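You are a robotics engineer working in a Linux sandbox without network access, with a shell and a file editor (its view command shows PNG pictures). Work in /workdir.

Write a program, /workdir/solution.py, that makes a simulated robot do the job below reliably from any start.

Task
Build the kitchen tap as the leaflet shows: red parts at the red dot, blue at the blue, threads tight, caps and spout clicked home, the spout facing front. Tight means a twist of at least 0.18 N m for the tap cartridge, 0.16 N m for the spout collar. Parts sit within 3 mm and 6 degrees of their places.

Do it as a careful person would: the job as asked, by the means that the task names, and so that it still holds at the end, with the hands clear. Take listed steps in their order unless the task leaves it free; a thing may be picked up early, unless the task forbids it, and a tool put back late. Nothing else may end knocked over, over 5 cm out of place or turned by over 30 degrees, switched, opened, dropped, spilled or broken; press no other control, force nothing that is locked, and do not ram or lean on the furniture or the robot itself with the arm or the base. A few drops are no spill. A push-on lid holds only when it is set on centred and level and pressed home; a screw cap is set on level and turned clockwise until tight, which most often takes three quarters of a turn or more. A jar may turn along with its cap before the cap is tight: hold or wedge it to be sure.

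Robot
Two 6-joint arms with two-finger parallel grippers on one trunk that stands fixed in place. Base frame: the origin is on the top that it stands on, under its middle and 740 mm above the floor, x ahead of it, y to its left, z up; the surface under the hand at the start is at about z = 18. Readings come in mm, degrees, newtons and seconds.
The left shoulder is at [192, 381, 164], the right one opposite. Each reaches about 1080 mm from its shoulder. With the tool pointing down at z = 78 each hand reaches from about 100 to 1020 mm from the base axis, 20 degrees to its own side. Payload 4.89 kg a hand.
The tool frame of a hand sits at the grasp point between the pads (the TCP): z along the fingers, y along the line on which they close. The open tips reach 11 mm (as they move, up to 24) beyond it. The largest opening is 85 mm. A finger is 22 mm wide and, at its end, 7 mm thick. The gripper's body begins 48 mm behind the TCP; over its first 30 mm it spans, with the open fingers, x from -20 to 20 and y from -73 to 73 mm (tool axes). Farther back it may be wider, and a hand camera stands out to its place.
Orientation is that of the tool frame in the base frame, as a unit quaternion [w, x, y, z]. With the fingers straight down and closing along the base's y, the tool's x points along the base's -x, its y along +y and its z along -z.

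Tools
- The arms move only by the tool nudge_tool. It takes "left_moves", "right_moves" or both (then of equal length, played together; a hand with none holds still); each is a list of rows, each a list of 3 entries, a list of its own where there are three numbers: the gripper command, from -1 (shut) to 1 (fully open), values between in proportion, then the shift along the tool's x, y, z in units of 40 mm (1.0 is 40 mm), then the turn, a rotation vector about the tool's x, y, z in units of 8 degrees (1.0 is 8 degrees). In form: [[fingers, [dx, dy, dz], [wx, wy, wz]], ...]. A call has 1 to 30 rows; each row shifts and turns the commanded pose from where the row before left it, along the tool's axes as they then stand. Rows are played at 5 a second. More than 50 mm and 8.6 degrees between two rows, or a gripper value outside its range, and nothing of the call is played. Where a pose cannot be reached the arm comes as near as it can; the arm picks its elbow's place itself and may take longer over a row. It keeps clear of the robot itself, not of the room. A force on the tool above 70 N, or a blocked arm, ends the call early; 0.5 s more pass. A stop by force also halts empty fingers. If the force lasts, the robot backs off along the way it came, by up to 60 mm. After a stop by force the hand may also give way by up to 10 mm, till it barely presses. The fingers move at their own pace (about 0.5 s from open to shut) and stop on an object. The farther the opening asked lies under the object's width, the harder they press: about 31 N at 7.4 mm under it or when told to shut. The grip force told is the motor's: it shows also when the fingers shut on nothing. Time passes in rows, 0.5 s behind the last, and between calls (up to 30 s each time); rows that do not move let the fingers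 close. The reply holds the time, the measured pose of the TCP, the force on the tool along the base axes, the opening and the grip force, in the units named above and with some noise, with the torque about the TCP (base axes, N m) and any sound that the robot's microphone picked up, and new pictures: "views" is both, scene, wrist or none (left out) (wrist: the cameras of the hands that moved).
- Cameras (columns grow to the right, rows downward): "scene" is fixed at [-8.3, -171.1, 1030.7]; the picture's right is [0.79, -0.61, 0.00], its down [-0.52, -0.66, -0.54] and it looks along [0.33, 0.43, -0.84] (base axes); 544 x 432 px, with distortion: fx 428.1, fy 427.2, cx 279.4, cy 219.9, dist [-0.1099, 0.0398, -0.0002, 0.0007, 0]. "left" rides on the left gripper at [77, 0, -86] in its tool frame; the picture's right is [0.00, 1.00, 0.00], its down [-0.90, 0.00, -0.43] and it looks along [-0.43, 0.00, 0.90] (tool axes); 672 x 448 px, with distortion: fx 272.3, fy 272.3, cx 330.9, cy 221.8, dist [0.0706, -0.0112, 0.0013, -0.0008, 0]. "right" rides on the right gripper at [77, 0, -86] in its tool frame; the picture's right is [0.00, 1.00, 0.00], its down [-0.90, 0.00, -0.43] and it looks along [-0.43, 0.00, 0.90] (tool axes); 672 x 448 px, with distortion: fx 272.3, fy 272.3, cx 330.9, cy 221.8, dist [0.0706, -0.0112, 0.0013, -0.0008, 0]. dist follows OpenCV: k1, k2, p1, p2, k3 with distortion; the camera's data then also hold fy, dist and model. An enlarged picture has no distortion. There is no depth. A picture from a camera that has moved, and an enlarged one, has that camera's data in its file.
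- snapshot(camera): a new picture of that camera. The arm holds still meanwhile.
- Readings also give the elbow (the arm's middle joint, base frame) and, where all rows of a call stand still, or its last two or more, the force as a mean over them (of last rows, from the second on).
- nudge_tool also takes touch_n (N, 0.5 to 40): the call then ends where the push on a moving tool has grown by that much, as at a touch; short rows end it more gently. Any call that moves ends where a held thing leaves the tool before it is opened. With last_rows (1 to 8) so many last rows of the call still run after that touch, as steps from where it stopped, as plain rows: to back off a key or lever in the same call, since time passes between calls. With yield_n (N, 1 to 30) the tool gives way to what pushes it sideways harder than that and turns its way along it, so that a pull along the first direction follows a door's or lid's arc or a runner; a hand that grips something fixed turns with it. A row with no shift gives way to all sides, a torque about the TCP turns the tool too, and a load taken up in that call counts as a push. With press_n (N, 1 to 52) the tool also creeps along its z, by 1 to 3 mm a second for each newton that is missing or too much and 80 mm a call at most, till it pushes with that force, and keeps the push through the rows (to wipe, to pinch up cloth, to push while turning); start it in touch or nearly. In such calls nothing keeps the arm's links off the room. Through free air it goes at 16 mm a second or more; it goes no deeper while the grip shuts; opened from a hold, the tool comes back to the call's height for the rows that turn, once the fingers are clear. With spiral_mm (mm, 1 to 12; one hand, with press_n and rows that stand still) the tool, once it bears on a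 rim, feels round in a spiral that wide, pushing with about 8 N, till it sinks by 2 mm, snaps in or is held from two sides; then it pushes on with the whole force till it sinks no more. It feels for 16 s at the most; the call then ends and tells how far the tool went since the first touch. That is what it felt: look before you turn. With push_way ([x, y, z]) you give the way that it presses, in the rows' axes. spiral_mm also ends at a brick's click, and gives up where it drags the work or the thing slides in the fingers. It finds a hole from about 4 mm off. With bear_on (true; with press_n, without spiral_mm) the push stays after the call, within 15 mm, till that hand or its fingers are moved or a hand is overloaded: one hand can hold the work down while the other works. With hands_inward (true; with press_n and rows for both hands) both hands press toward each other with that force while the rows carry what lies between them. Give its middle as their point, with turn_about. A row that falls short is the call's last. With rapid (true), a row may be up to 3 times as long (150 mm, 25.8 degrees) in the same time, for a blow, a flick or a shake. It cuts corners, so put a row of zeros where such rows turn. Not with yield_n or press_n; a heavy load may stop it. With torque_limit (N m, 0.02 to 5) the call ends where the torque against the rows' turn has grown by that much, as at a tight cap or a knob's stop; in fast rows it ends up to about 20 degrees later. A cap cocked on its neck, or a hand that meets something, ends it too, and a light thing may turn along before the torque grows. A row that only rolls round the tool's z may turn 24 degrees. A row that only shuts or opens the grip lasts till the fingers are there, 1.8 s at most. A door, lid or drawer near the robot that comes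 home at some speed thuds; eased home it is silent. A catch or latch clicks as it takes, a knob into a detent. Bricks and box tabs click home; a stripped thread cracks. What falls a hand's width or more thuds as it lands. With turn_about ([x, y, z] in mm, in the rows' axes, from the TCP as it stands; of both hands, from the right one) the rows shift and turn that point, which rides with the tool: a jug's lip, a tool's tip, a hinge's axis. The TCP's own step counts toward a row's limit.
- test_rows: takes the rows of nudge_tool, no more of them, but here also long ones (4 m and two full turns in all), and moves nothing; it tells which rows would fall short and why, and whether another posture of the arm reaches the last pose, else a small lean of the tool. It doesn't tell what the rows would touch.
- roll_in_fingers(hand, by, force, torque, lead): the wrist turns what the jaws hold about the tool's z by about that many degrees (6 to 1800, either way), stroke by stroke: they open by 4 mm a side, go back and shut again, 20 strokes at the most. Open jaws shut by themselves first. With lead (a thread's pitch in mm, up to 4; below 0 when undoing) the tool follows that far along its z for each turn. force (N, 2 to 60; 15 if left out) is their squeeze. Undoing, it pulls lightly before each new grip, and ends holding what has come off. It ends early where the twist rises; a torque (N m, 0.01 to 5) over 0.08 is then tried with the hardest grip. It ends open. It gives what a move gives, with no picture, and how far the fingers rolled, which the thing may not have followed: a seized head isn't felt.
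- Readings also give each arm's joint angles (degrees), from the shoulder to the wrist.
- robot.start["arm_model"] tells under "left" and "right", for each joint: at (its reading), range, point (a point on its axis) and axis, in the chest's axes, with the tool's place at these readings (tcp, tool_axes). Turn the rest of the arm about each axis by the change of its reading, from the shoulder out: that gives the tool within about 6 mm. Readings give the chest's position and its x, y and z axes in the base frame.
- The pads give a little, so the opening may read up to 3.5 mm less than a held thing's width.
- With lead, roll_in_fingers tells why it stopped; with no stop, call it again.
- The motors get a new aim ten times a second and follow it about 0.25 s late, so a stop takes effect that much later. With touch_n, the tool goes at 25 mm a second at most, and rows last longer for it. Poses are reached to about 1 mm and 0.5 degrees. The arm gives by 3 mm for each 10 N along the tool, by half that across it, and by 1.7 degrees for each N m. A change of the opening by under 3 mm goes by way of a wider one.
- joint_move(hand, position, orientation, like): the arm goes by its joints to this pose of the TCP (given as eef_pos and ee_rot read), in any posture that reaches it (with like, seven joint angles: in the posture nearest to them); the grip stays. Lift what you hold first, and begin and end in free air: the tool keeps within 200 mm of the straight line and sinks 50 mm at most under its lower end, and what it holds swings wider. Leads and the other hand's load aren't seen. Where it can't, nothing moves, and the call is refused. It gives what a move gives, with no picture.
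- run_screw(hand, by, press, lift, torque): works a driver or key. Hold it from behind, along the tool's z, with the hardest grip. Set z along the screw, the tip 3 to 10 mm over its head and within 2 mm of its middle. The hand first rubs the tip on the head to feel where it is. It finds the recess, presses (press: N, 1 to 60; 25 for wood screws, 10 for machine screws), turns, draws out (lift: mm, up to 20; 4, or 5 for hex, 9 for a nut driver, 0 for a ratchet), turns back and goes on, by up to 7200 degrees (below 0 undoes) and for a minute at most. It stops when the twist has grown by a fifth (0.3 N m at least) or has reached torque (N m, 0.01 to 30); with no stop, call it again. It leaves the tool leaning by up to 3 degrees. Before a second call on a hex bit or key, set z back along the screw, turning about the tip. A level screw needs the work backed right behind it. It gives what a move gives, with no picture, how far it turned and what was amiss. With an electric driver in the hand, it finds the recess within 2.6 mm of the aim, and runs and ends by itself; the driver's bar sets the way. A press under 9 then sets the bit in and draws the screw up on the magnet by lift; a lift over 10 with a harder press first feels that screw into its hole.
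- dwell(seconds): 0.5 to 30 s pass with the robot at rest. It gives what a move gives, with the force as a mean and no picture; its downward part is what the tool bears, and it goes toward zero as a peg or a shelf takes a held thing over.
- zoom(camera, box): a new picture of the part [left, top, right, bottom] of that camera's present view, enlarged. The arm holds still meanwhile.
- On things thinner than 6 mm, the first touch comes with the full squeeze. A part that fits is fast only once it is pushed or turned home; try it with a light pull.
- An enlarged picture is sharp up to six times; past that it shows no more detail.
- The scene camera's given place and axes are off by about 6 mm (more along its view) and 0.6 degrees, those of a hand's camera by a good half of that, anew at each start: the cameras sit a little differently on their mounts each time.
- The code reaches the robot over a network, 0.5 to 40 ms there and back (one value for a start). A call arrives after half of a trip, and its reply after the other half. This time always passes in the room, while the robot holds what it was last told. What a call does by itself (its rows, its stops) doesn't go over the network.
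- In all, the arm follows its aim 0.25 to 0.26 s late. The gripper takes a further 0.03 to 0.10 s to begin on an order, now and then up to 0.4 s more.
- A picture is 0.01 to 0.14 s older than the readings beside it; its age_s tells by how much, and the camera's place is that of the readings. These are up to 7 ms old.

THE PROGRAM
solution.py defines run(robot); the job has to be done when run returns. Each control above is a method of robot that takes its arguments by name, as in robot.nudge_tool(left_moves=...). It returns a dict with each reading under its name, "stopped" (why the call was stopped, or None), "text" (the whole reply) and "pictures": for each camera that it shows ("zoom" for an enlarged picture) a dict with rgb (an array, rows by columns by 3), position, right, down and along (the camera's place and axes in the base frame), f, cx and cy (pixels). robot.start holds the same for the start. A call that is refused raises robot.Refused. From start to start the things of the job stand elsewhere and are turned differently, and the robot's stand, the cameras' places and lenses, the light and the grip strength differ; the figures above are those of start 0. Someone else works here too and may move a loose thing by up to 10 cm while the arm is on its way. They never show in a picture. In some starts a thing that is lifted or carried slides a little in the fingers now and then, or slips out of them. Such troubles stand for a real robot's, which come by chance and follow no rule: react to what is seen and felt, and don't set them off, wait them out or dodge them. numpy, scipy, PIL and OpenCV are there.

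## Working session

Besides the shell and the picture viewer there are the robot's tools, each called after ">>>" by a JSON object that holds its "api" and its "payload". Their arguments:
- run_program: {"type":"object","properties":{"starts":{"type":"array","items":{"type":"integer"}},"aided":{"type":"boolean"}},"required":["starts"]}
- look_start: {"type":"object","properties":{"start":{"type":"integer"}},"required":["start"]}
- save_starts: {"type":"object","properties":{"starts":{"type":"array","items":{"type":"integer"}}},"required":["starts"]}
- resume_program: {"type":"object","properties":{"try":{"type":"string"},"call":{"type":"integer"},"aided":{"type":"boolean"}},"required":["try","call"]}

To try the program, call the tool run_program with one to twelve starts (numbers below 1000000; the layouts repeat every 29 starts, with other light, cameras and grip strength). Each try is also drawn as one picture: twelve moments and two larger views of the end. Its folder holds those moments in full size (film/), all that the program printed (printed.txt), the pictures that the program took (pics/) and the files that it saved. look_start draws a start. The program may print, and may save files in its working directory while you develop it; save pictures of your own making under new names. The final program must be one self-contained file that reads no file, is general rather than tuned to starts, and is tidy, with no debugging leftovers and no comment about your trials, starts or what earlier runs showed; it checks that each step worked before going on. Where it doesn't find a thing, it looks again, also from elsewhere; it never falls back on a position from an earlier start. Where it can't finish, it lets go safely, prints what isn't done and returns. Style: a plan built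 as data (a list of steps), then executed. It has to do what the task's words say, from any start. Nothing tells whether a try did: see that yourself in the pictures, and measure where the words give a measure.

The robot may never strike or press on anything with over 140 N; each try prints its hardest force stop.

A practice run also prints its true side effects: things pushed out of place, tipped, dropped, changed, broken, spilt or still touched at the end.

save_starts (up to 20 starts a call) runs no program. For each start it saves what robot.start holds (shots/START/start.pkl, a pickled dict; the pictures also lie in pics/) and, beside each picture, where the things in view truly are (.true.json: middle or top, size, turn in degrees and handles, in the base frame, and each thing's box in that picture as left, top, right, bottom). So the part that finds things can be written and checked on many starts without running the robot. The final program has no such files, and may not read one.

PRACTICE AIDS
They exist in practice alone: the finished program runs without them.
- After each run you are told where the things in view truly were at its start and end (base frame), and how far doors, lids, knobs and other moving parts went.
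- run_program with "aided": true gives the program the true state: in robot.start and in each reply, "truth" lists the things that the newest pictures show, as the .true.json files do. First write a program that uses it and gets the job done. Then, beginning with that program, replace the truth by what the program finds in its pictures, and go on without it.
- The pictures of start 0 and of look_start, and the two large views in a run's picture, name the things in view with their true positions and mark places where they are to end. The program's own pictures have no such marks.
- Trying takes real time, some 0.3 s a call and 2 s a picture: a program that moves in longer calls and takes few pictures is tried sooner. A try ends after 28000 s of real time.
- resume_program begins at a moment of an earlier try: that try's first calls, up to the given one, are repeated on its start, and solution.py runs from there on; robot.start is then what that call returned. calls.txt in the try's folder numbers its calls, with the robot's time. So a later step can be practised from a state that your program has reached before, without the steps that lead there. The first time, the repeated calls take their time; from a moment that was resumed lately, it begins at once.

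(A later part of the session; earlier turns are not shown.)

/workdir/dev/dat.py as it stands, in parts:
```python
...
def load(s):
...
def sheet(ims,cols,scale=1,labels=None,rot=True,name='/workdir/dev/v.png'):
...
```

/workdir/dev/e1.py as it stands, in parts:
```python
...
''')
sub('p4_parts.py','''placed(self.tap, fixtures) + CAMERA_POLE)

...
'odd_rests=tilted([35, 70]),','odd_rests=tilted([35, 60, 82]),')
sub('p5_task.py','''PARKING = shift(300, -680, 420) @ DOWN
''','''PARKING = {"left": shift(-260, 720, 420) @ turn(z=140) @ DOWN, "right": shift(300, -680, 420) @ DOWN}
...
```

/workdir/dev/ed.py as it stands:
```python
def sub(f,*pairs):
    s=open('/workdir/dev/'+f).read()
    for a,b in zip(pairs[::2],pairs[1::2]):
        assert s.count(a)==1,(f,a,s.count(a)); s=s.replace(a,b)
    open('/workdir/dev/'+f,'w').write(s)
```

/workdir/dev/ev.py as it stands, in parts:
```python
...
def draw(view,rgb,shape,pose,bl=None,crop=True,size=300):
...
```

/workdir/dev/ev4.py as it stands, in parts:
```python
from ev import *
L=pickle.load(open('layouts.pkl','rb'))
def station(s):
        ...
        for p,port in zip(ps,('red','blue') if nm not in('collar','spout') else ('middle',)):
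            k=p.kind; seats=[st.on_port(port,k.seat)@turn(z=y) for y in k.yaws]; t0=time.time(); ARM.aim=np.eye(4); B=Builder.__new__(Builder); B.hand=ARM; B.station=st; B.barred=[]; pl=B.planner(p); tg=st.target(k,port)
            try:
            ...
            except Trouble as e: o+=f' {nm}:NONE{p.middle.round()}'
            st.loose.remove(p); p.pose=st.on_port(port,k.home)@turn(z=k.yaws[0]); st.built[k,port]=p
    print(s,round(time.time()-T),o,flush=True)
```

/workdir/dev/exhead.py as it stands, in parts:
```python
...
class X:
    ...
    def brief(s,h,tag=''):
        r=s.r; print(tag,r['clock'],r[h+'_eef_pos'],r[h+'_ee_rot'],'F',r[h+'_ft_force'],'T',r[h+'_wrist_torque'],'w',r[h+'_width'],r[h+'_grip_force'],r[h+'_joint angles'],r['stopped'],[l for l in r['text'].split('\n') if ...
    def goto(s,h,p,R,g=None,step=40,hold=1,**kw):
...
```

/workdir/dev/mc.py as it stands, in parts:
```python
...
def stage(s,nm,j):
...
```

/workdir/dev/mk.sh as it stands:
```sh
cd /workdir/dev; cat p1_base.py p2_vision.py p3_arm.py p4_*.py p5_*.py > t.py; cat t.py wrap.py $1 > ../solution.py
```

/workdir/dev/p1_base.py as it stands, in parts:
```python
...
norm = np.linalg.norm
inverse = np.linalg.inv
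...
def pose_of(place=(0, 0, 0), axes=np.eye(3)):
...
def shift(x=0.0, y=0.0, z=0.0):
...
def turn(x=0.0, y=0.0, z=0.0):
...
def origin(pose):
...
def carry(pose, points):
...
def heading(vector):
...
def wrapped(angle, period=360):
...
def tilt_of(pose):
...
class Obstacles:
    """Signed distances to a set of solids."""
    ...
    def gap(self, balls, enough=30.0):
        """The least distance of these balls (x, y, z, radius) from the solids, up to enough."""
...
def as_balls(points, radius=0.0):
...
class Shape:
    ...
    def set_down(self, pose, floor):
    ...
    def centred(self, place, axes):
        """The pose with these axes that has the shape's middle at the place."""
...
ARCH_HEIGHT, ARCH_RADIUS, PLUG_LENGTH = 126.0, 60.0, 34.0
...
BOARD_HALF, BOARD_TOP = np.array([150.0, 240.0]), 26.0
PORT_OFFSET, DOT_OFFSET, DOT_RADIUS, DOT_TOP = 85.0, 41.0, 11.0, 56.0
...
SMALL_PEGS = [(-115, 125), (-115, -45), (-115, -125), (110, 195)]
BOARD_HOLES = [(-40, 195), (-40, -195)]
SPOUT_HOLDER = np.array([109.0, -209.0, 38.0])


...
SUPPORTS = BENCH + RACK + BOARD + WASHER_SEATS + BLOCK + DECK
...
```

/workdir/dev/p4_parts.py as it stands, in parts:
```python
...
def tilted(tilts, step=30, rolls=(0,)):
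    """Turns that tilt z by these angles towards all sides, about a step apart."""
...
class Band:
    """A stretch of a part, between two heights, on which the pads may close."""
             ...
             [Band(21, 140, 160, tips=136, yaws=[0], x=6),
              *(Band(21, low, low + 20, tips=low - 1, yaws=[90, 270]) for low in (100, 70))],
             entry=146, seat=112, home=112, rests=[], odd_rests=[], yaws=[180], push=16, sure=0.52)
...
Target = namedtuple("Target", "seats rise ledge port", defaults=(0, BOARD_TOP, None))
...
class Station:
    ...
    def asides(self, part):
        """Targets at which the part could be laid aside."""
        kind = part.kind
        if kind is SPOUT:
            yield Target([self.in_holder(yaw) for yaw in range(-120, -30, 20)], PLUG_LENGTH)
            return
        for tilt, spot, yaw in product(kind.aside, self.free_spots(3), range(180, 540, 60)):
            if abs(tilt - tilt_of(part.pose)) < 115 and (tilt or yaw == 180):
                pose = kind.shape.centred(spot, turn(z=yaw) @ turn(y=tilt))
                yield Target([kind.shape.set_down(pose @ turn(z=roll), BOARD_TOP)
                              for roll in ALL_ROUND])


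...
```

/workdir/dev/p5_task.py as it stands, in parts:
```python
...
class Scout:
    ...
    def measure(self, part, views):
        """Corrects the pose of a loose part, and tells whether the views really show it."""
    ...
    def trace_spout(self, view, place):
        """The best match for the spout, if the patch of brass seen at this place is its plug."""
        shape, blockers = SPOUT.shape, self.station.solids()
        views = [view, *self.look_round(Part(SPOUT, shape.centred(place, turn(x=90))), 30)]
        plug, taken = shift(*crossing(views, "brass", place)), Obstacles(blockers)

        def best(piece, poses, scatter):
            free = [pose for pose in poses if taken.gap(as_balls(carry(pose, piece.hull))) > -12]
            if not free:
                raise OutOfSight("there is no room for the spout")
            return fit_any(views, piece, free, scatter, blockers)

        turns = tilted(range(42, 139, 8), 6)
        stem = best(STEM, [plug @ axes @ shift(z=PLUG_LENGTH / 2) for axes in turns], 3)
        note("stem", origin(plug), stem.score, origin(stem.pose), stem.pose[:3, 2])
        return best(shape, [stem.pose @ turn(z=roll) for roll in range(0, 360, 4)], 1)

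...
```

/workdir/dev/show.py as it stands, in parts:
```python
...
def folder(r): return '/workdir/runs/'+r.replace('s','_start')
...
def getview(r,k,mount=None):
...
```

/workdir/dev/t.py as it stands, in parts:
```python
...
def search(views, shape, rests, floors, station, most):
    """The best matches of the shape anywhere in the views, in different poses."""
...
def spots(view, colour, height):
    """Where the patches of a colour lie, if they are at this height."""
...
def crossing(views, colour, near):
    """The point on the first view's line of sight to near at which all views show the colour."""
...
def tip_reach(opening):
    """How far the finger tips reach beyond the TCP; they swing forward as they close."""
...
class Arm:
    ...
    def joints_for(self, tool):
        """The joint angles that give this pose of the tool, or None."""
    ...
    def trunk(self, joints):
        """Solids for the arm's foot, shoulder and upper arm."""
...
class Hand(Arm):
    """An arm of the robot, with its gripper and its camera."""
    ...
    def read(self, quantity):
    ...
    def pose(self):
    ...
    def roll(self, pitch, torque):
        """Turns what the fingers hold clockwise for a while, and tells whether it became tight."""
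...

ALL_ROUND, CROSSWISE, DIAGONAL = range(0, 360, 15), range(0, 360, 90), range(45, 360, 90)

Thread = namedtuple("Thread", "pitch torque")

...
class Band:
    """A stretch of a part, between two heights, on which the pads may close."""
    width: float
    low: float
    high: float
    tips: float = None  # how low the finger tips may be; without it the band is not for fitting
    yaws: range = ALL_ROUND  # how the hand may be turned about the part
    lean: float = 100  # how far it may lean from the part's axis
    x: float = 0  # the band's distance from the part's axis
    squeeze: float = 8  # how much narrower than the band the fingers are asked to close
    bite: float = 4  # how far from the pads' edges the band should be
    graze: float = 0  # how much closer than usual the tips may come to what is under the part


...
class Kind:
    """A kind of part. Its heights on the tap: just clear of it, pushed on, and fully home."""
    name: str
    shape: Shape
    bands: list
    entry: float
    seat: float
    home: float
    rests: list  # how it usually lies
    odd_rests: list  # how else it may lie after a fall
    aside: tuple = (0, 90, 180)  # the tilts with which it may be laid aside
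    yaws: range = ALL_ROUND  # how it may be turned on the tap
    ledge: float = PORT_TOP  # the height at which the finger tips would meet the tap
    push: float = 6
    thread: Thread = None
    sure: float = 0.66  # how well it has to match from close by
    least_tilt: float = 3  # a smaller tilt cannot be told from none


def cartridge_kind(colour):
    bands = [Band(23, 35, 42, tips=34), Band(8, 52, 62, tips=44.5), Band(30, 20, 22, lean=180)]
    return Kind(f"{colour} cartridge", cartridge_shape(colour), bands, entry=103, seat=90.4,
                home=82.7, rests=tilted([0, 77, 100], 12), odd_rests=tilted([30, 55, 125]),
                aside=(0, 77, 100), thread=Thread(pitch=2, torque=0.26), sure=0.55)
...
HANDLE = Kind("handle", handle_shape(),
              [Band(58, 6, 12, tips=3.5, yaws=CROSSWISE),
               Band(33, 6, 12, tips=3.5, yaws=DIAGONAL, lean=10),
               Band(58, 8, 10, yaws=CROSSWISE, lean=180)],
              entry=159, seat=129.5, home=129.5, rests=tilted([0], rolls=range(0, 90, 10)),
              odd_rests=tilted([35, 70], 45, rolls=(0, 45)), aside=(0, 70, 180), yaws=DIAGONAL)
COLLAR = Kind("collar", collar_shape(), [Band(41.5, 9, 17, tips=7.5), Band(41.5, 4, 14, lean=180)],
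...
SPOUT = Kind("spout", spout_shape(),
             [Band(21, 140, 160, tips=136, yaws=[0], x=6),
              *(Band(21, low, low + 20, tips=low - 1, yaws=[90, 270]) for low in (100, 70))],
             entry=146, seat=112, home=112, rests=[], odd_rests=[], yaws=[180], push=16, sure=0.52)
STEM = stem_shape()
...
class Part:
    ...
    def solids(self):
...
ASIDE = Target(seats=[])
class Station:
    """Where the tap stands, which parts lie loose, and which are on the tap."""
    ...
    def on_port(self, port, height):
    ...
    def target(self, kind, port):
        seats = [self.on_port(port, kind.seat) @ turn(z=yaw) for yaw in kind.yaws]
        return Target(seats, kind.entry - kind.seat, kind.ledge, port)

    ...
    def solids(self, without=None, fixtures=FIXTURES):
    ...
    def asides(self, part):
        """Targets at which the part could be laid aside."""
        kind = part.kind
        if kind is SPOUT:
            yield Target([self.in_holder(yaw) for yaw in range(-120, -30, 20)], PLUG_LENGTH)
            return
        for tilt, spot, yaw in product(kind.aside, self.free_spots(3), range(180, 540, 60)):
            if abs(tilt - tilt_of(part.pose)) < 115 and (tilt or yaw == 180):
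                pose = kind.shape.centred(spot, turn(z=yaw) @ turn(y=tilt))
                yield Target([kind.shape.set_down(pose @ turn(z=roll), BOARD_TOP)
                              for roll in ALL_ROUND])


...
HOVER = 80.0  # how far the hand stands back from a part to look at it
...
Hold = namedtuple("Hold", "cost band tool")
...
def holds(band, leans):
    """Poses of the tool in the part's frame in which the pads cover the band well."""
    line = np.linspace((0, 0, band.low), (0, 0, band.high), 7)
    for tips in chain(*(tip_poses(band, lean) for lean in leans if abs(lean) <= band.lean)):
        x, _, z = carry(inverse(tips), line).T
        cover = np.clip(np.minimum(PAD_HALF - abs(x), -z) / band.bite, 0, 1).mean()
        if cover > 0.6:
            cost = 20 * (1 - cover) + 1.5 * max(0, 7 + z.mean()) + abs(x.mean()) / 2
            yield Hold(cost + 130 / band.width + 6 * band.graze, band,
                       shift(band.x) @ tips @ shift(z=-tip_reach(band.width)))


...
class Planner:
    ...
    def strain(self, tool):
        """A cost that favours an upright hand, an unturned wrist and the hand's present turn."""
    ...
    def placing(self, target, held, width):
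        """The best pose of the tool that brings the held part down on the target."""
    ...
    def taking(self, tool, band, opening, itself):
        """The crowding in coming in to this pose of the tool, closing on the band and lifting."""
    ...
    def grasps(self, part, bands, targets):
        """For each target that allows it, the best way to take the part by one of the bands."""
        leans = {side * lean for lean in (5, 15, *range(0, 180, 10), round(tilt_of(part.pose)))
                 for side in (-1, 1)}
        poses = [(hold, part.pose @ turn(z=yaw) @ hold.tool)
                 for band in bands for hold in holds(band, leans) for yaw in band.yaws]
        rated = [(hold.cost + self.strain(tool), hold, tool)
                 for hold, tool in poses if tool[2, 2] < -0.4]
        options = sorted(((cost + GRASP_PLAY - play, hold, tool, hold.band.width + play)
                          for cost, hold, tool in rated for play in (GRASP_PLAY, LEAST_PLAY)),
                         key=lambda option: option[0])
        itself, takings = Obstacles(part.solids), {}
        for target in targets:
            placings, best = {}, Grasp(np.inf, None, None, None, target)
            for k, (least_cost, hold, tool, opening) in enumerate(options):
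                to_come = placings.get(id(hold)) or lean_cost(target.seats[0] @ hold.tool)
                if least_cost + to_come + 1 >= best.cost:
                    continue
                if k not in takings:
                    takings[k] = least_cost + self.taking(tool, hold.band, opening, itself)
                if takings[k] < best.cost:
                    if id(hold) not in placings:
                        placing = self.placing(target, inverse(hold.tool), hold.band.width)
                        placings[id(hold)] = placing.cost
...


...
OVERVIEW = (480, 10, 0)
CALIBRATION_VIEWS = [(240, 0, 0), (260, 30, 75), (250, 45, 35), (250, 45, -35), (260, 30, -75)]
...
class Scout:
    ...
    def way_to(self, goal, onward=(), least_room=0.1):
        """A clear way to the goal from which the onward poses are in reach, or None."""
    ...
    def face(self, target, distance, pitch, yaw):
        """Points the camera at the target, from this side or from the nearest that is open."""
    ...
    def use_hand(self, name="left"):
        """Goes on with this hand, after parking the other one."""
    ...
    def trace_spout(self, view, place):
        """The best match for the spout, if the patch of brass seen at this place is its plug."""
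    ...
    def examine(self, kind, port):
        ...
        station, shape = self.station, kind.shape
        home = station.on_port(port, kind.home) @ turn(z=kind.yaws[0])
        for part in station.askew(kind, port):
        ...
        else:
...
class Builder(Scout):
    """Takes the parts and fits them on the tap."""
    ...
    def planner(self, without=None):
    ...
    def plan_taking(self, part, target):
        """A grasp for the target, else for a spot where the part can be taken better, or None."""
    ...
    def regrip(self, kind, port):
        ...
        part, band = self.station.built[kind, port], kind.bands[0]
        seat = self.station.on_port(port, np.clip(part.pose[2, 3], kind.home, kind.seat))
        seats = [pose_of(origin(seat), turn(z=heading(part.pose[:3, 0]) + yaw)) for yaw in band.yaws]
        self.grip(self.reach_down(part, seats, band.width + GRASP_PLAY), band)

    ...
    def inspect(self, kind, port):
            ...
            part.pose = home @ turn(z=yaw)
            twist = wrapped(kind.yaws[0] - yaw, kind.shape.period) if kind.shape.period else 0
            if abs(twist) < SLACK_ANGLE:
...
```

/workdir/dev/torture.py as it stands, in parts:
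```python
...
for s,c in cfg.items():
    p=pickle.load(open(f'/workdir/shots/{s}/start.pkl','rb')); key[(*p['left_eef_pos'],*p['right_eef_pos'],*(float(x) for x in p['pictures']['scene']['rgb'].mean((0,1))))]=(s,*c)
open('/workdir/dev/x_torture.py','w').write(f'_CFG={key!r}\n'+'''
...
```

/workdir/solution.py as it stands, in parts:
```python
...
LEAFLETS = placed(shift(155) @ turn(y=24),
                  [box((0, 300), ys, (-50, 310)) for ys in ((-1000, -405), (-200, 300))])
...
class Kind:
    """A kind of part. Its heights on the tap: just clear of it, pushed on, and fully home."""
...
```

View /workdir/runs/023_start4/film.png

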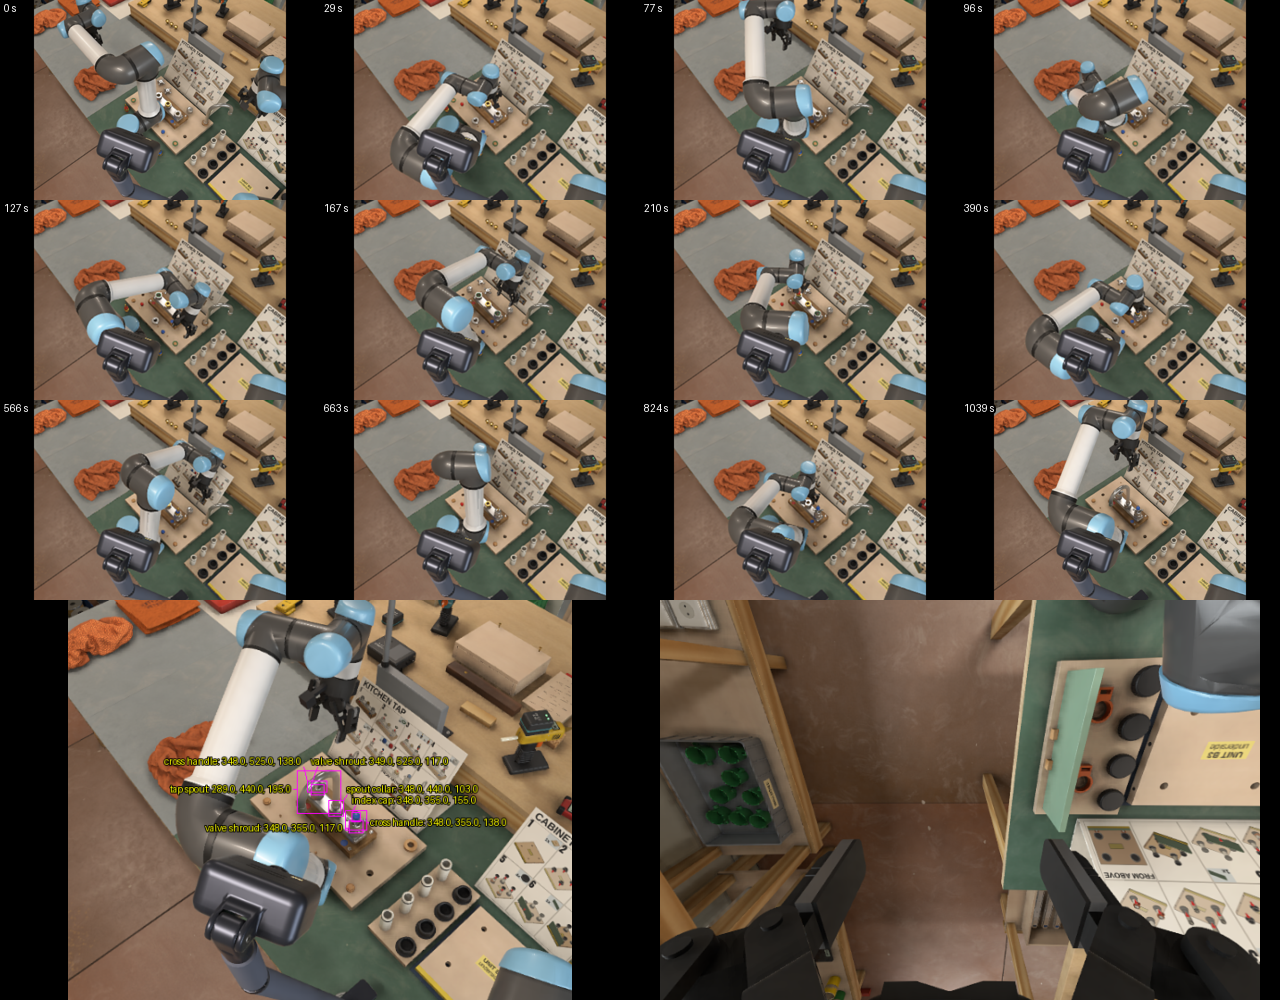

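```bash
cd /workdir/dev; cat > fk.py <<'E'
from ev import *
class FR:
    class Refused(Exception): pass
    def __init__(s,n): s.start=pickle.load(open(f'/workdir/shots/{n}/start.pkl','rb'))
def put(h,pose):
    h.aim=pose; j=h.joints_for(pose); h.reading=dict(h.reading); n=h.name
    h.reading.update({n+'_eef_pos':origin(pose),n+'_ee_rot':np.roll(Rotation.from_matrix(pose[:3,:3]).as_quat(),1),n+'_joint angles':np.insert(j,2,0),n+'_width':h.opening})
Hand.reaches=lambda s,p:True
Hand.follow=lambda s,p,**k:put(s,p[-1])
def builder(st,n=0):
    B=Builder(FR(n),set()); B.use_hand(); B.station=st; return B
E
sed -i 's/^from ev import \*/from fk import */; s/ARM.aim=np.eye(4); B=Builder.__new__(Builder); B.hand=ARM; B.station=st; B.barred=\[\]/B=builder(st)/' ev4.py mc.py
cat > rh.py <<'E'
from mc import *
for n in range(40):
    try: builder(None,n)
    except Trouble as e: print(n,e)
for s,nm in ((0,'cartridge'),(1,'cartridge')):
  for x,y in ((175,318),(124,301),(160,370),(170,420),(165,480),(140,540),(90,320),(60,300),(100,520)):
    o=[]
    for yaw in (0,60,120):
        st,p,port=stage(s,nm,0); k=p.kind; p.pose=k.shape.set_down(k.shape.centred((x,y,0),turn(z=yaw)@turn(y=100)),0)
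        B=builder(st)
        if Obstacles(st.solids(p)+B.hand.trunk(B.hand.joints)).gap(as_balls(p.hull))<-.5: o.append('-'); continue
        B.face(p.middle,250,0,0); g=B.plan_taking(p,st.target(k,port))
        if g: o.append('L'); continue
        B.use_hand('right')
        for vp in [OVERVIEW,*CALIBRATION_VIEWS]: B.face(carry(st.tap,(-30,0,DOT_TOP)),*vp)
        try:
            B.face(p.middle,250,0,0); g=B.plan_taking(p,ASIDE); o.append('R' if g and B.way_to(g.tool@shift(z=-HOVER)) else 'noway' if g else 'NONE')
        except Trouble as e: o.append(str(e))
    print(s,x,y,round(norm([x-60,y-420])),o,flush=True)
E
cat > sp2.py <<'E'
from show import *
from fk import builder
import re
ims=[];lab=[]
for r,k,j,ks in (('024s1',31,0,(36,37)),('024s7',36,1,(43,44))):
    L=open(folder(r)+'/log.txt').read(); m=re.search(r'calibrated.*\[(.*)\] (\S+)',L); st=Station(shift(*eval(m.group(1)))@turn(z=float(m.group(2)))); B=builder(st)
    G=[getview(r,q) for q in (k,*ks)]; B.look_round=lambda *a:[g[1] for g in G[1:]]; place=spots(G[0][1],'brass',BOARD_TOP)[j]; t0=time.time()
    print(crossing([g[1] for g in G],'brass',place)); m=B.trace_spout(G[0][1],place); print(r,m.score,Part(SPOUT,m.pose).middle,time.time()-t0,[t for t in G[0][0]['truth'] if t['name'].endswith('spout')])
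    for v,V in G: ims.append(draw(V,v['picture']['rgb'],SPOUT.shape,m.pose,[],size=400)); lab.append(r)
sheet(ims,3,1,lab)
E
export OMP_NUM_THREADS=1; (timeout 550 python3 rh.py > rh.out 2>&1 &); python3 sp2.py; sleep 100; cat rh.out
```

```text
[377.85 240.65  94.37]
024s1 0.4164430131206318 [489.97 236.61 110.48] 17.873575925827026 [{'name': 'tap spout', 'centre': [467.0, 297.0, 53.0], 'size': [28.0, 147.0, 230.0], 'yaw': 2.0, 'tilt': 115, 'foot_top_z': [-9.0, 115.0]}]
[507.54  57.68  44.07]
024s7 0.3983273548230481 [553.19 -36.46  77.71] 10.538711547851562 [{'name': 'tap spout', 'centre': [449.0, -39.0, 27.0], 'size': [28.0, 147.0, 230.0], 'yaw': -40.0, 'tilt': 83, 'foot_top_z': [-13.0, 67.0]}]
Traceback (most recent call last):
  File "/workdir/dev/rh.py", line 1, in <module>
    from mc import *
  File "/workdir/dev/mc.py", line 2, in <module>
    rng=np.random.default_rng(int(sys.argv[1])); T0=time.time(); out=[]
                                  ~~~~~~~~^^^
IndexError: list index out of range
```

View /workdir/dev/v.png

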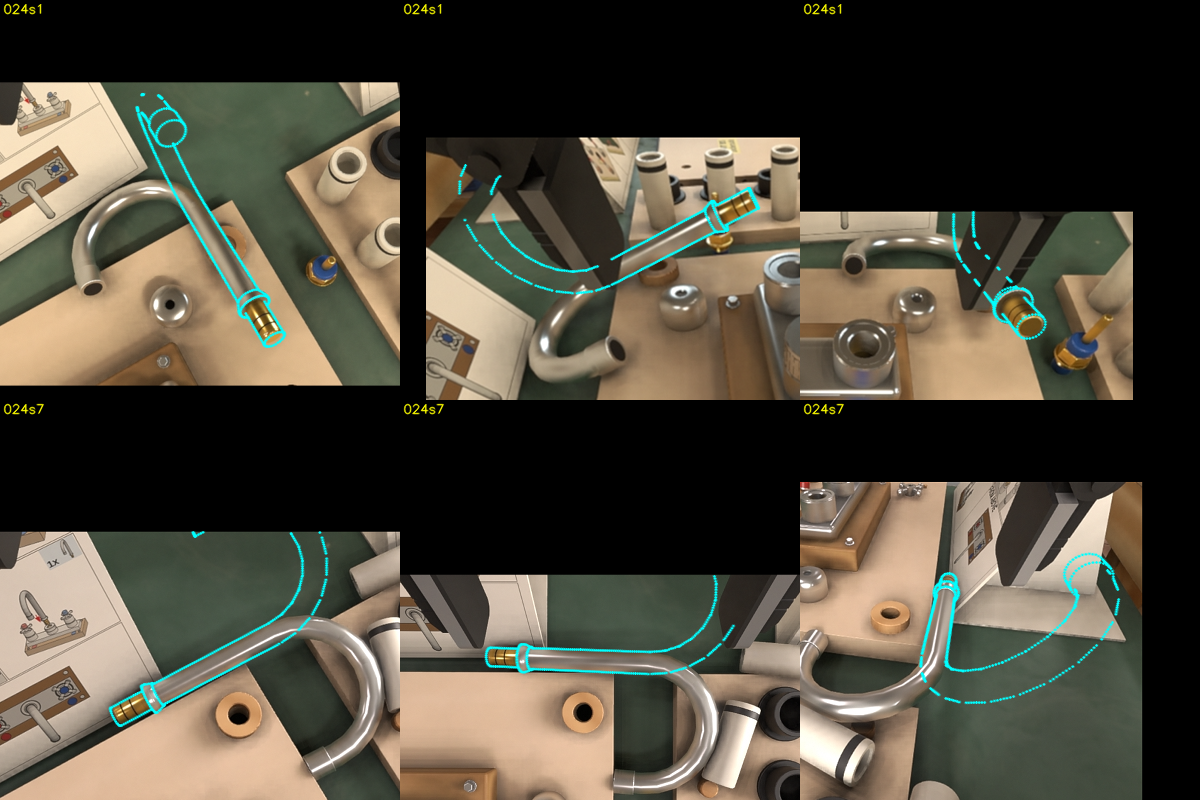

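```bash
cd /workdir/dev; export OMP_NUM_THREADS=1; (timeout 550 python3 rh.py 0 > rh.out 2>&1 &); cat > fr.py <<'E'
from ev4 import *
ims=[];lab=[]
for s in range(0,29):
    p=pickle.load(open(f'/workdir/shots/{s}/start.pkl','rb'))['pictures']['left']; st=station(s)
    xs,ys=np.meshgrid(np.arange(260,-260,-2.5),np.arange(640,160,-2.5),indexing='ij'); P=carry(st.tap,np.dstack([xs,ys,0*xs])); R=np.column_stack([p[a] for a in('right','down','along')])
    px,_=cv2.projectPoints(((P-p['position'])@R).reshape(-1,3),np.zeros(3),np.zeros(3),np.array([[p['f'],0,p['cx']],[0,p['f'],p['cy']],[0,0,1.]]),np.array(p['dist'],float)); px=px.reshape(*xs.shape,2).astype(np.float32)
    im=cv2.remap(p['rgb'],px[...,0],px[...,1],cv2.INTER_LINEAR); cv2.circle(im,(int((640-380)/2.5),104),48,(255,0,0)); ims.append(im); lab.append(str(s))
sheet(ims,8,.85,lab)
E
python3 fr.py
```

```text
(no output)
```

View /workdir/dev/v.png

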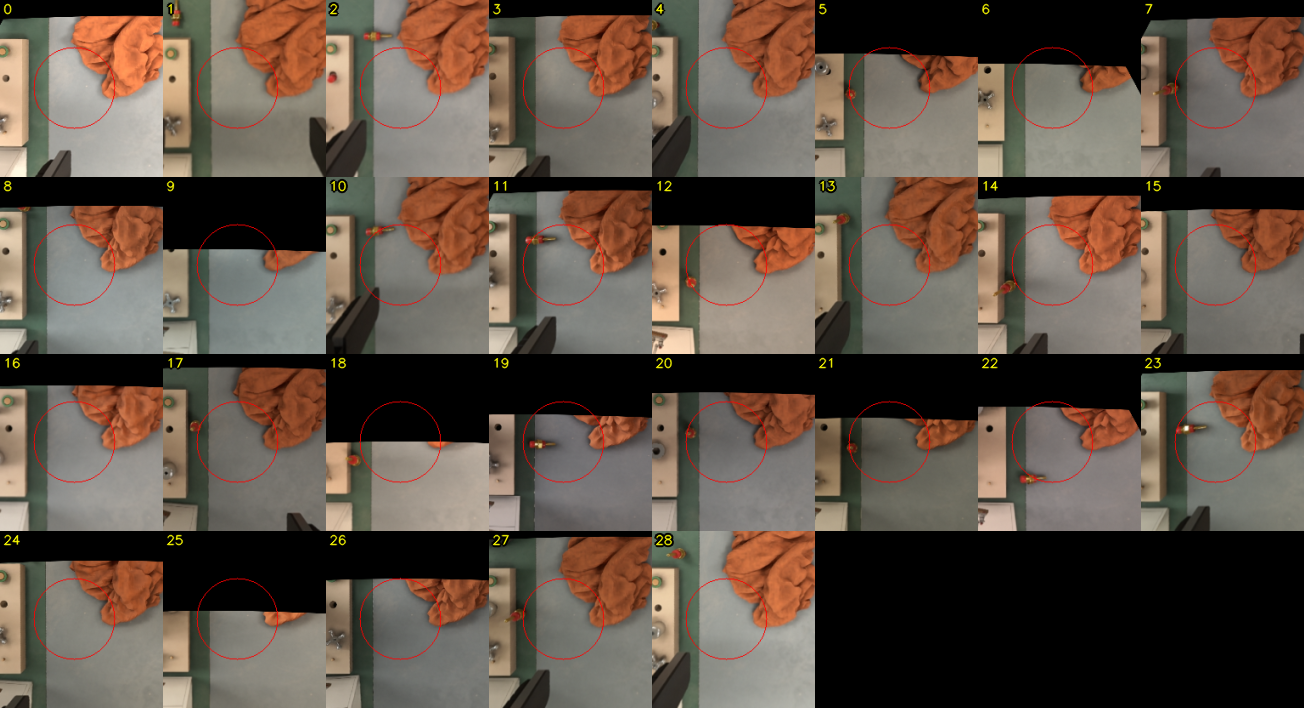

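```bash
cd /workdir/dev; export OMP_NUM_THREADS=1; cat rh.out; cat > e2.py <<'E'
from ed import sub
sub('p1_base.py','''SPOUT_HOLDER = np.array([109.0, -209.0, 38.0])
''','''SPOUT_HOLDER, BESIDE_BOARD = np.array([109.0, -209.0, 38.0]), (140, 420, 0)
''','''BOARD_HOLES = [(-40, 195), (-40, -195)]
''','')
sub('p4_parts.py','''range(-120, -30, 20)], PLUG_LENGTH)
''','''range(-120, -30, 20)], PLUG_LENGTH)
            for axes in tilted([90], 45, rolls=(90, 270)):
                pose = kind.shape.centred(carry(self.tap, BESIDE_BOARD), axes)
                yield Target([kind.shape.set_down(pose, 0)], ledge=0)
''','''for low in (100, 70))],''','''for low in (100, 70)),
              *(Band(21, low, low + 20, yaws=[90, 270], lean=180) for low in (90, 60, 30))],''')
sub('p5_task.py','''shape, blockers = SPOUT.shape, self.station.solids()''','''shape, blockers = SPOUT.shape, self.station.solids(fixtures=SUPPORTS)''')
E
python3 e2.py; grep -n "BOARD_HOLES\|BOARD_HALF" p[1-5]_*.py; sh mk.sh; cat >> sp2.py <<'E'
E
python3 - <<'E'
s=open('/workdir/dev/sp2.py').read()
s=s.replace("    for v,V in G:","""    from mc import stage
    st2,p,port=stage(int(r[4:]),'spout',0); p.pose=m.pose; B=builder(st2); print(B.measure(p,[g[1] for g in G]))
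    for _ in range(2):
        t0=time.time(); tg=st2.target(SPOUT,port); g=B.plan_taking(p,tg); print(g and (g.cost,g.band.low,g.band.tips,180-tilt_of(g.tool),g.target is tg,len(g.target.seats)),time.time()-t0)
        if not g: break
        p.pose=g.target.seats[0]
    for v,V in G:""")
open('/workdir/dev/sp2.py','w').write(s)
E
python3 sp2.py 0
```

```text
p1_base.py:385:BOARD_HALF, BOARD_TOP = np.array([150.0, 240.0]), 26.0
[377.85 240.65  94.37]
024s1 0.4984484374947444 [465.96 297.3   54.81] 18.12955331802368 [{'name': 'tap spout', 'centre': [467.0, 297.0, 53.0], 'size': [28.0, 147.0, 230.0], 'yaw': 2.0, 'tilt': 115, 'foot_top_z': [-9.0, 115.0]}]
False
None 1.4735908508300781
[507.54  57.68  44.07]
024s7 0.6258319440548382 [449.36 -36.09  27.2 ] 14.731421709060669 [{'name': 'tap spout', 'centre': [449.0, -39.0, 27.0], 'size': [28.0, 147.0, 230.0], 'yaw': -40.0, 'tilt': 83, 'foot_top_z': [-13.0, 67.0]}]
True
(np.float64(48.382462680940236), 100, 99, np.float64(24.213763723285012), True, 1) 0.40402913093566895
(np.float64(15.603592176007893), 140, 136, np.float64(0.00011459665253710227), True, 1) 0.17113828659057617
```

View /workdir/dev/v.png

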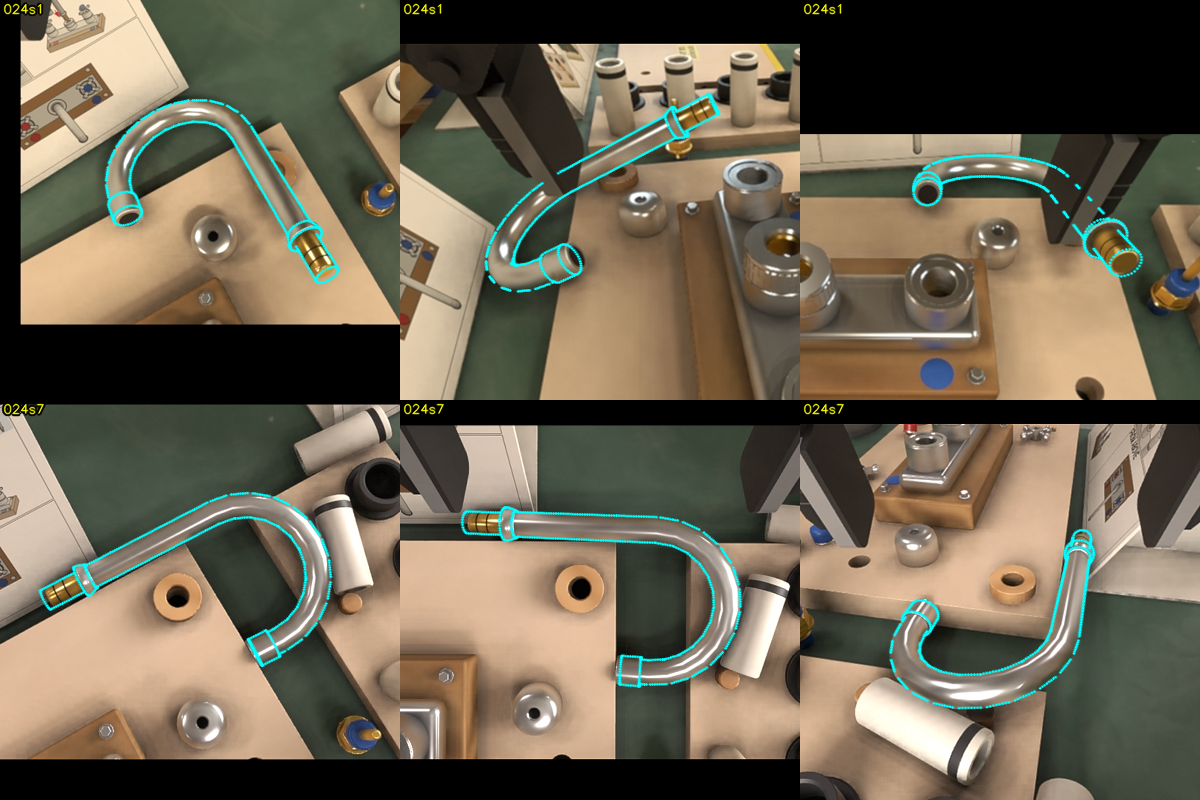

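```bash
cd /workdir/dev; export OMP_NUM_THREADS=1; cat rh.out; cat > sp3.py <<'E'
from mc import *
from show import getview
st,p,port=stage(1,'spout',0); B=builder(st)
G=[getview('024s1',q) for q in (31,36,37)]; B.look_round=lambda *a:[g[1] for g in G[1:]]; st.loose.remove(p)
p.pose=B.trace_spout(G[0][1],spots(G[0][1],'brass',BOARD_TOP)[0]).pose; st.loose.append(p); pickle.dump(p.pose,open('sp3.pkl','wb'))
pl=B.planner(p); it=Obstacles(p.solids)
for b in SPOUT.bands[3:]:
    for h in list(holds(b,[115,-115,130,-130]))[:40:3]:
        for yaw in b.yaws:
            t=p.pose@turn(z=yaw)@h.tool
            if t[2,2]<-.4: print(b.low,yaw,round(180-tilt_of(t)),pl.strain(t),pl.taking(t,b,34,it),[round(pl.placing(tg,inverse(h.tool),21).cost,1) for tg in st.asides(p)][:9])
E
python3 sp3.py 0 | head -12
```

```text
0 175 318 154 ['-', 'R', '-']
0 124 301 135 ['R', 'L', 'L']
0 160 370 112 ['-', 'NONE', 'R']
0 170 420 110 ['-', 'NONE', 'NONE']
90 90 1 inf inf [inf, inf, inf, inf, inf, inf, inf, inf, inf]
90 90 1 inf inf [inf, inf, inf, inf, inf, inf, inf, inf, inf]
90 270 1 2.2015365256122577 5.495203536683041 [inf, inf, inf, inf, inf, inf, inf, inf, inf]
90 270 1 2.203512236352704 7.30363939943528 [inf, inf, inf, inf, inf, inf, inf, inf, inf]
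90 90 16 inf inf [inf, inf, inf, inf, inf, inf, inf, inf, inf]
90 90 16 inf inf [inf, inf, inf, inf, inf, inf, inf, inf, inf]
90 270 16 4.712995048777487 inf [inf, inf, inf, inf, inf, inf, inf, inf, inf]
90 270 16 4.713676508157437 inf [inf, inf, inf, inf, inf, inf, inf, inf, inf]
60 90 1 inf inf [inf, inf, inf, inf, inf, inf, inf, inf, inf]
60 90 1 inf inf [inf, inf, inf, inf, inf, inf, inf, inf, inf]
60 270 1 2.2060739619795666 0.0 [inf, inf, inf, inf, inf, inf, inf, inf, inf]
60 270 1 2.208304032814975 0.0 [inf, inf, inf, inf, inf, inf, inf, inf, inf]
```

```bash
cd /workdir/dev; export OMP_NUM_THREADS=1; cat > sp3.py <<'E'
from mc import *
st,p,port=stage(1,'spout',0); B=builder(st); p.pose=pickle.load(open('sp3.pkl','rb'))
pl=B.planner(p); it=Obstacles(p.solids); b=SPOUT.bands[4]
h=next(holds(b,[-115])); print(carry(p.pose@turn(z=270)@h.tool,(0,0,0)), (p.pose@turn(z=270)@h.tool)[:3,2])
for tg in st.asides(p):
    t=tg.seats[0]@h.tool; print(origin(t).round(),t[:3,2].round(2),pl.strain(t),pl.placing(tg,inverse(h.tool),21).cost)
E
python3 sp3.py 0 | head -20
```

```text
[453.94 238.45  78.14] [ 0.01 -0.02 -1.  ]
[464. 242. 101.] [-0.46 -0.8   0.39] 72.38829674929934 inf
[469. 785.  14.] [ 0.42  0.91 -0.  ] inf inf
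[528. 793.  14.] [-0.34  0.94 -0.  ] inf inf
[563. 841.  14.] [-0.91  0.42 -0.  ] 48.5 inf
[555. 900.  14.] [-0.94 -0.34 -0.  ] inf inf
[507. 935.  14.] [-0.42 -0.91 -0.  ] inf inf
[448. 927.  14.] [ 0.34 -0.94 -0.  ] 48.5 inf
[413. 879.  14.] [ 0.91 -0.42 -0.  ] inf inf
[421. 820.  14.] [ 0.94  0.34 -0.  ] inf inf
[469. 935.  14.] [ 0.42 -0.91  0.  ] 48.500000000000014 inf
[421. 900.  14.] [ 0.94 -0.34  0.  ] inf inf
[413. 841.  14.] [0.91 0.42 0.  ] inf inf
[448. 793.  14.] [0.34 0.94 0.  ] inf inf
[507. 785.  14.] [-0.42  0.91  0.  ] inf inf
[555. 820.  14.] [-0.94  0.34  0.  ] 48.500000000000014 inf
[563. 879.  14.] [-0.91 -0.42  0.  ] inf inf
[528. 927.  14.] [-0.34 -0.94  0.  ] inf inf
```

```bash
cd /workdir/dev; export OMP_NUM_THREADS=1; cat rh.out; pkill -f rh.py; cat > e3.py <<'E'
from ed import sub
sub('p1_base.py','BOARD_HALF, BOARD_TOP = np.array([150.0, 240.0]), 26.0','BOARD_TOP = 26.0')
sub('p4_parts.py','''        poses = [(hold, part.pose @ turn(z=yaw) @ hold.tool)
                 for band in bands for hold in holds(band, leans) for yaw in band.yaws]
''','''        poses = [(hold, part.pose @ turn(z=yaw) @ hold.tool)
                 for band in bands for hold in holds(band, leans) for yaw in part.kind.turns]
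''',
'''            yield Hold(cost + 130 / band.width + 6 * band.graze, band,
                       shift(band.x) @ tips @ shift(z=-tip_reach(band.width)))
''','''            tool = shift(band.x) @ tips @ shift(z=-tip_reach(band.width))
            for yaw in band.yaws:
                yield Hold(cost + 130 / band.width + 6 * band.graze, band, turn(z=yaw) @ tool)
''',
'''    yaws: range = ALL_ROUND  # how the hand may be turned about the part''','''    yaws: tuple = (0,)  # how the hand may be turned about the part, apart from its symmetry''',
'''    yaws: range = ALL_ROUND  # how it may be turned on the tap''','''    yaw: float = 0  # how it is turned on the tap''',
'''cannot be told from none
''','''cannot be told from none

    @property
    def turns(self):
        """Turns about its axis that leave the part unchanged."""
        return range(0, 360, self.shape.period or 15)
''',
'''ALL_ROUND, CROSSWISE, DIAGONAL = range(0, 360, 15), range(0, 360, 90), range(45, 360, 90)

''','',
'''              [Band(58, 6, 12, tips=3.5, yaws=CROSSWISE),
               Band(33, 6, 12, tips=3.5, yaws=DIAGONAL, lean=10),
               Band(58, 8, 10, yaws=CROSSWISE, lean=180)],''','''              [Band(58, 6, 12, tips=3.5), Band(33, 6, 12, tips=3.5, yaws=(45,), lean=10),
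               Band(58, 8, 10, lean=180)],''','yaws=DIAGONAL)','yaw=45)','tips=136, yaws=[0], x=6','tips=136, x=6',
'tips=low - 1, yaws=[90, 270])','tips=low - 1, yaws=(90, 270))','yaws=[90, 270], lean','yaws=(90, 270), lean','yaws=[180], push=16, sure=0.52','yaw=180, push=16, sure=0.46',
'''turn(z=yaw) for yaw in kind.yaws]''','''turn(z=kind.yaw + yaw) for yaw in kind.turns]''','for roll in ALL_ROUND','for roll in kind.turns')
sub('p5_task.py','turn(z=kind.yaws[0])','turn(z=kind.yaw)','wrapped(kind.yaws[0] - yaw','wrapped(kind.yaw - yaw',
'''        seat = self.station.on_port(port, np.clip(part.pose[2, 3], kind.home, kind.seat))
        seats = [pose_of(origin(seat), turn(z=heading(part.pose[:3, 0]) + yaw)) for yaw in band.yaws]
''','''        seat = origin(self.station.on_port(port, np.clip(part.pose[2, 3], kind.home, kind.seat)))
        seats = [pose_of(seat, turn(z=heading(part.pose[:3, 0]) + yaw)) for yaw in kind.turns]
''')
E
python3 e3.py; sh mk.sh; sed -i 's/k.yaws\[0\]/k.yaw/; s/seats=\[st.on_port(port,k.seat)@turn(z=y) for y in k.yaws\]; //' ev4.py mc.py; grep -n "ALL_ROUND\|DIAGONAL\|CROSSWISE" t.py; (timeout 570 python3 ev4.py > ev4.out 2>&1 &) ; python3 sp2.py 0
```

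```text
0 175 318 154 ['-', 'R', '-']
0 124 301 135 ['R', 'L', 'L']
0 160 370 112 ['-', 'NONE', 'R']
0 170 420 110 ['-', 'NONE', 'NONE']
0 165 480 121 ['-', 'L', 'NONE']
0 140 540 144 ['L', 'L', 'L']
0 90 320 104 ['NONE', 'R', '-']
0 60 300 120 ['NONE', 'L', 'L']
[377.85 240.65  94.37]
024s1 0.4984484374947444 [465.96 297.3   54.81] 14.547139644622803 [{'name': 'tap spout', 'centre': [467.0, 297.0, 53.0], 'size': [28.0, 147.0, 230.0], 'yaw': 2.0, 'tilt': 115, 'foot_top_z': [-9.0, 115.0]}]
True
(np.float64(19.809214726518213), 60, None, np.float64(24.598786605697057), False, 1) 1.8674242496490479
(np.float64(56.36739957273285), 100, 99, np.float64(30.00000000019847), True, 1) 0.33916378021240234
[507.54  57.68  44.07]
024s7 0.6258319440548382 [449.36 -36.09  27.2 ] 13.246939182281494 [{'name': 'tap spout', 'centre': [449.0, -39.0, 27.0], 'size': [28.0, 147.0, 230.0], 'yaw': -40.0, 'tilt': 83, 'foot_top_z': [-13.0, 67.0]}]
True
(np.float64(45.6698712847052), 100, 99, np.float64(24.213763723285012), True, 1) 0.28805065155029297
(np.float64(15.603592176007893), 140, 136, np.float64(0.00011459665253710227), True, 1) 0.17493271827697754
```

```bash
cd /workdir/dev; for s in 0 1 12 21 3 5 7 8; do head -1 ../runs/024_start$s/printed.txt; done; sleep 330; cat ev4.out
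```

```text
torture 0 [('collm', 0.3, 0), ('spoum', 0.15, 0)]
torture 1 [('collm', 0.4, 70), ('spoum', 0.3, 0)]
torture 12 [('collm', 0.7, 0), ('spoum', 0.4, 0)]
torture 21 [('washr', 0.15, 0), ('cartr', 0.5, 0), ('cartb', 0.5, 0)]
torture 3 [('skewr', 3, 0), ('skewb', -4, 4), ('cartr', 0.3, 0), ('cartb', 0.3, 0)]
torture 5 [('skewr', 0, -7), ('skewb', 2, 2), ('cartr', 0.2, 0), ('cartb', 0.25, 0)]
torture 7 [('collm', 0.5, 40), ('spoum', 0.5, 0)]
torture 8 [('washr', 0.3, 0), ('cartr', 0.35, 0), ('cartb', 0.15, 0)]
0 8  cart(r166 c27 w8 1s b15 t15 p13 g7.7)
1 10  cart(r231 c79 w23 1s b100 t9 p13 g4.8)
2 11  cart(r366 c101 w8 1s b80 t21 p13 g1.5) hand(r198 c27 w33 0s b10 t10 p13 g4.9)
3 9  cart(r175 c26 w8 1s b10 t10 p13 g6.8)
4 12  cart(r224 c22 w8 1s b5 t5 p13 g10.2) cart(r175 c26 w8 1s b10 t10 p13 g6.6)
5 10  cart(r226 c23 w8 1s b5 t5 p13 g9.4)
6 12  cart(r136 c35 w8 2s b30 t30 p13 g10.1)
7 10  hand(r382 c17 w33 0s b0 t0 p13 g5.1)
8 15  cart(r148 c30 w8 2s b20 t20 p13 g11.3) hand(r209 c27 w33 0s b10 t10 p13 g3.8)
9 10  cart(r213 c23 w8 1s b5 t5 p13 g7.6)
10 14  cart(r387 c71 w23 1s b100 t0 p13 g7.0) cart(r230 c22 w8 1s b5 t5 p13 g10.5) hand(r445 c24 w33 1s b10 t8 p13 g6.3)
11 10  cart(r253 c75 w23 1s b90 t10 p13 g5.2) cart(r220 c23 w8 1s b5 t5 p13 g6.9) hand(r489 c18 w33 0s b0 t0 p13 g5.1)
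12 10 
13 13  cart(r154 c30 w8 2s b20 t20 p13 g13.0) hand(r417 c19 w33 0s b0 t0 p13 g5.1) hand(r161 c38 w58 0s b30 t30 p13 g6.4)
14 9 
15 10 
16 12  cart(r364 c24 w8 1s b5 t5 p13 g5.4)
17 11  hand(r380 c21 w33 0s b0 t0 p13 g5.1) hand(r168 c38 w58 0s b30 t30 p13 g6.4)
18 10  wash(r177 c50 w31.6 1s b30 t30 p13 g4.8) cap(r176 c50 w20.5 1s b30 t30 p13 g3.8)
19 10  cart(r327 c71 w23 0s b100 t0 p13 g7.0)
20 10  cart(r597 c61 w8 1s b70 t30 p13 g4.6) hand(r458 c20 w33 0s b0 t0 p13 g5.1)
21 8 
22 11  wash(r174 c64 w31.6 1s b40 t40 p13 g3.8) cart(r414 c70 w23 1s b90 t10 p13 g5.1) hand(r389 c18 w33 0s b0 t0 p13 g5.1)
23 12  cart(r280 c73 w23 1s b100 t2 p13 g6.3)
24 12  cap(r197 c34 w20.5 1s b30 t12 p13 g6.0)
25 11 
26 15  cart(r180 c26 w8 1s b10 t10 p13 g5.8) ASIDE cart(r539 c54 w30 4s b80 t9 p13 g4.3)
27 11  cart(r200 c24 w8 1s b10 t10 p13 g9.3) hand(r443 c18 w33 1s b0 t0 p13 g5.1)
28 19  ASIDE cart(r390 c43 w30 7s b74 t1 p13 g5.5) hand(r167 c48 w58 0s b40 t40 p13 g4.4)
```

```bash
cd /workdir/dev
python3 torture.py "{16:([('shror',.3,0),('handr',.3,0),('capr',.3,0),('capb',.5,0),('spoum',.7,0)],None), 18:([('shrob',.4,60),('handb',.4,60),('capb',.3,60),('spoum',.6,0)],None), 25:([('shror',.6,0),('handr',.6,0),('handb',.2,0),('capr',.6,0),('spoum',.85,0)],None), 27:([('shrob',.2,0),('handb',.7,0),('capr',.4,40),('capb',.15,0)],None), 3:([('cartr',.3,0),('cartb',.3,0)],['wash','cart']), 8:([('washr',.3,0),('cartr',.35,0),('cartb',.15,0)],['wash','cart'])}"; tail -3 ../solution.py
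```

```text
        inner = carry_out
        carry_out = lambda b, st: inner(b, st) if not st.arguments or (st.title.startswith('fit') and st.arguments[0].name.split()[-1][:4] in keep) else True
    _run2(robot)
```

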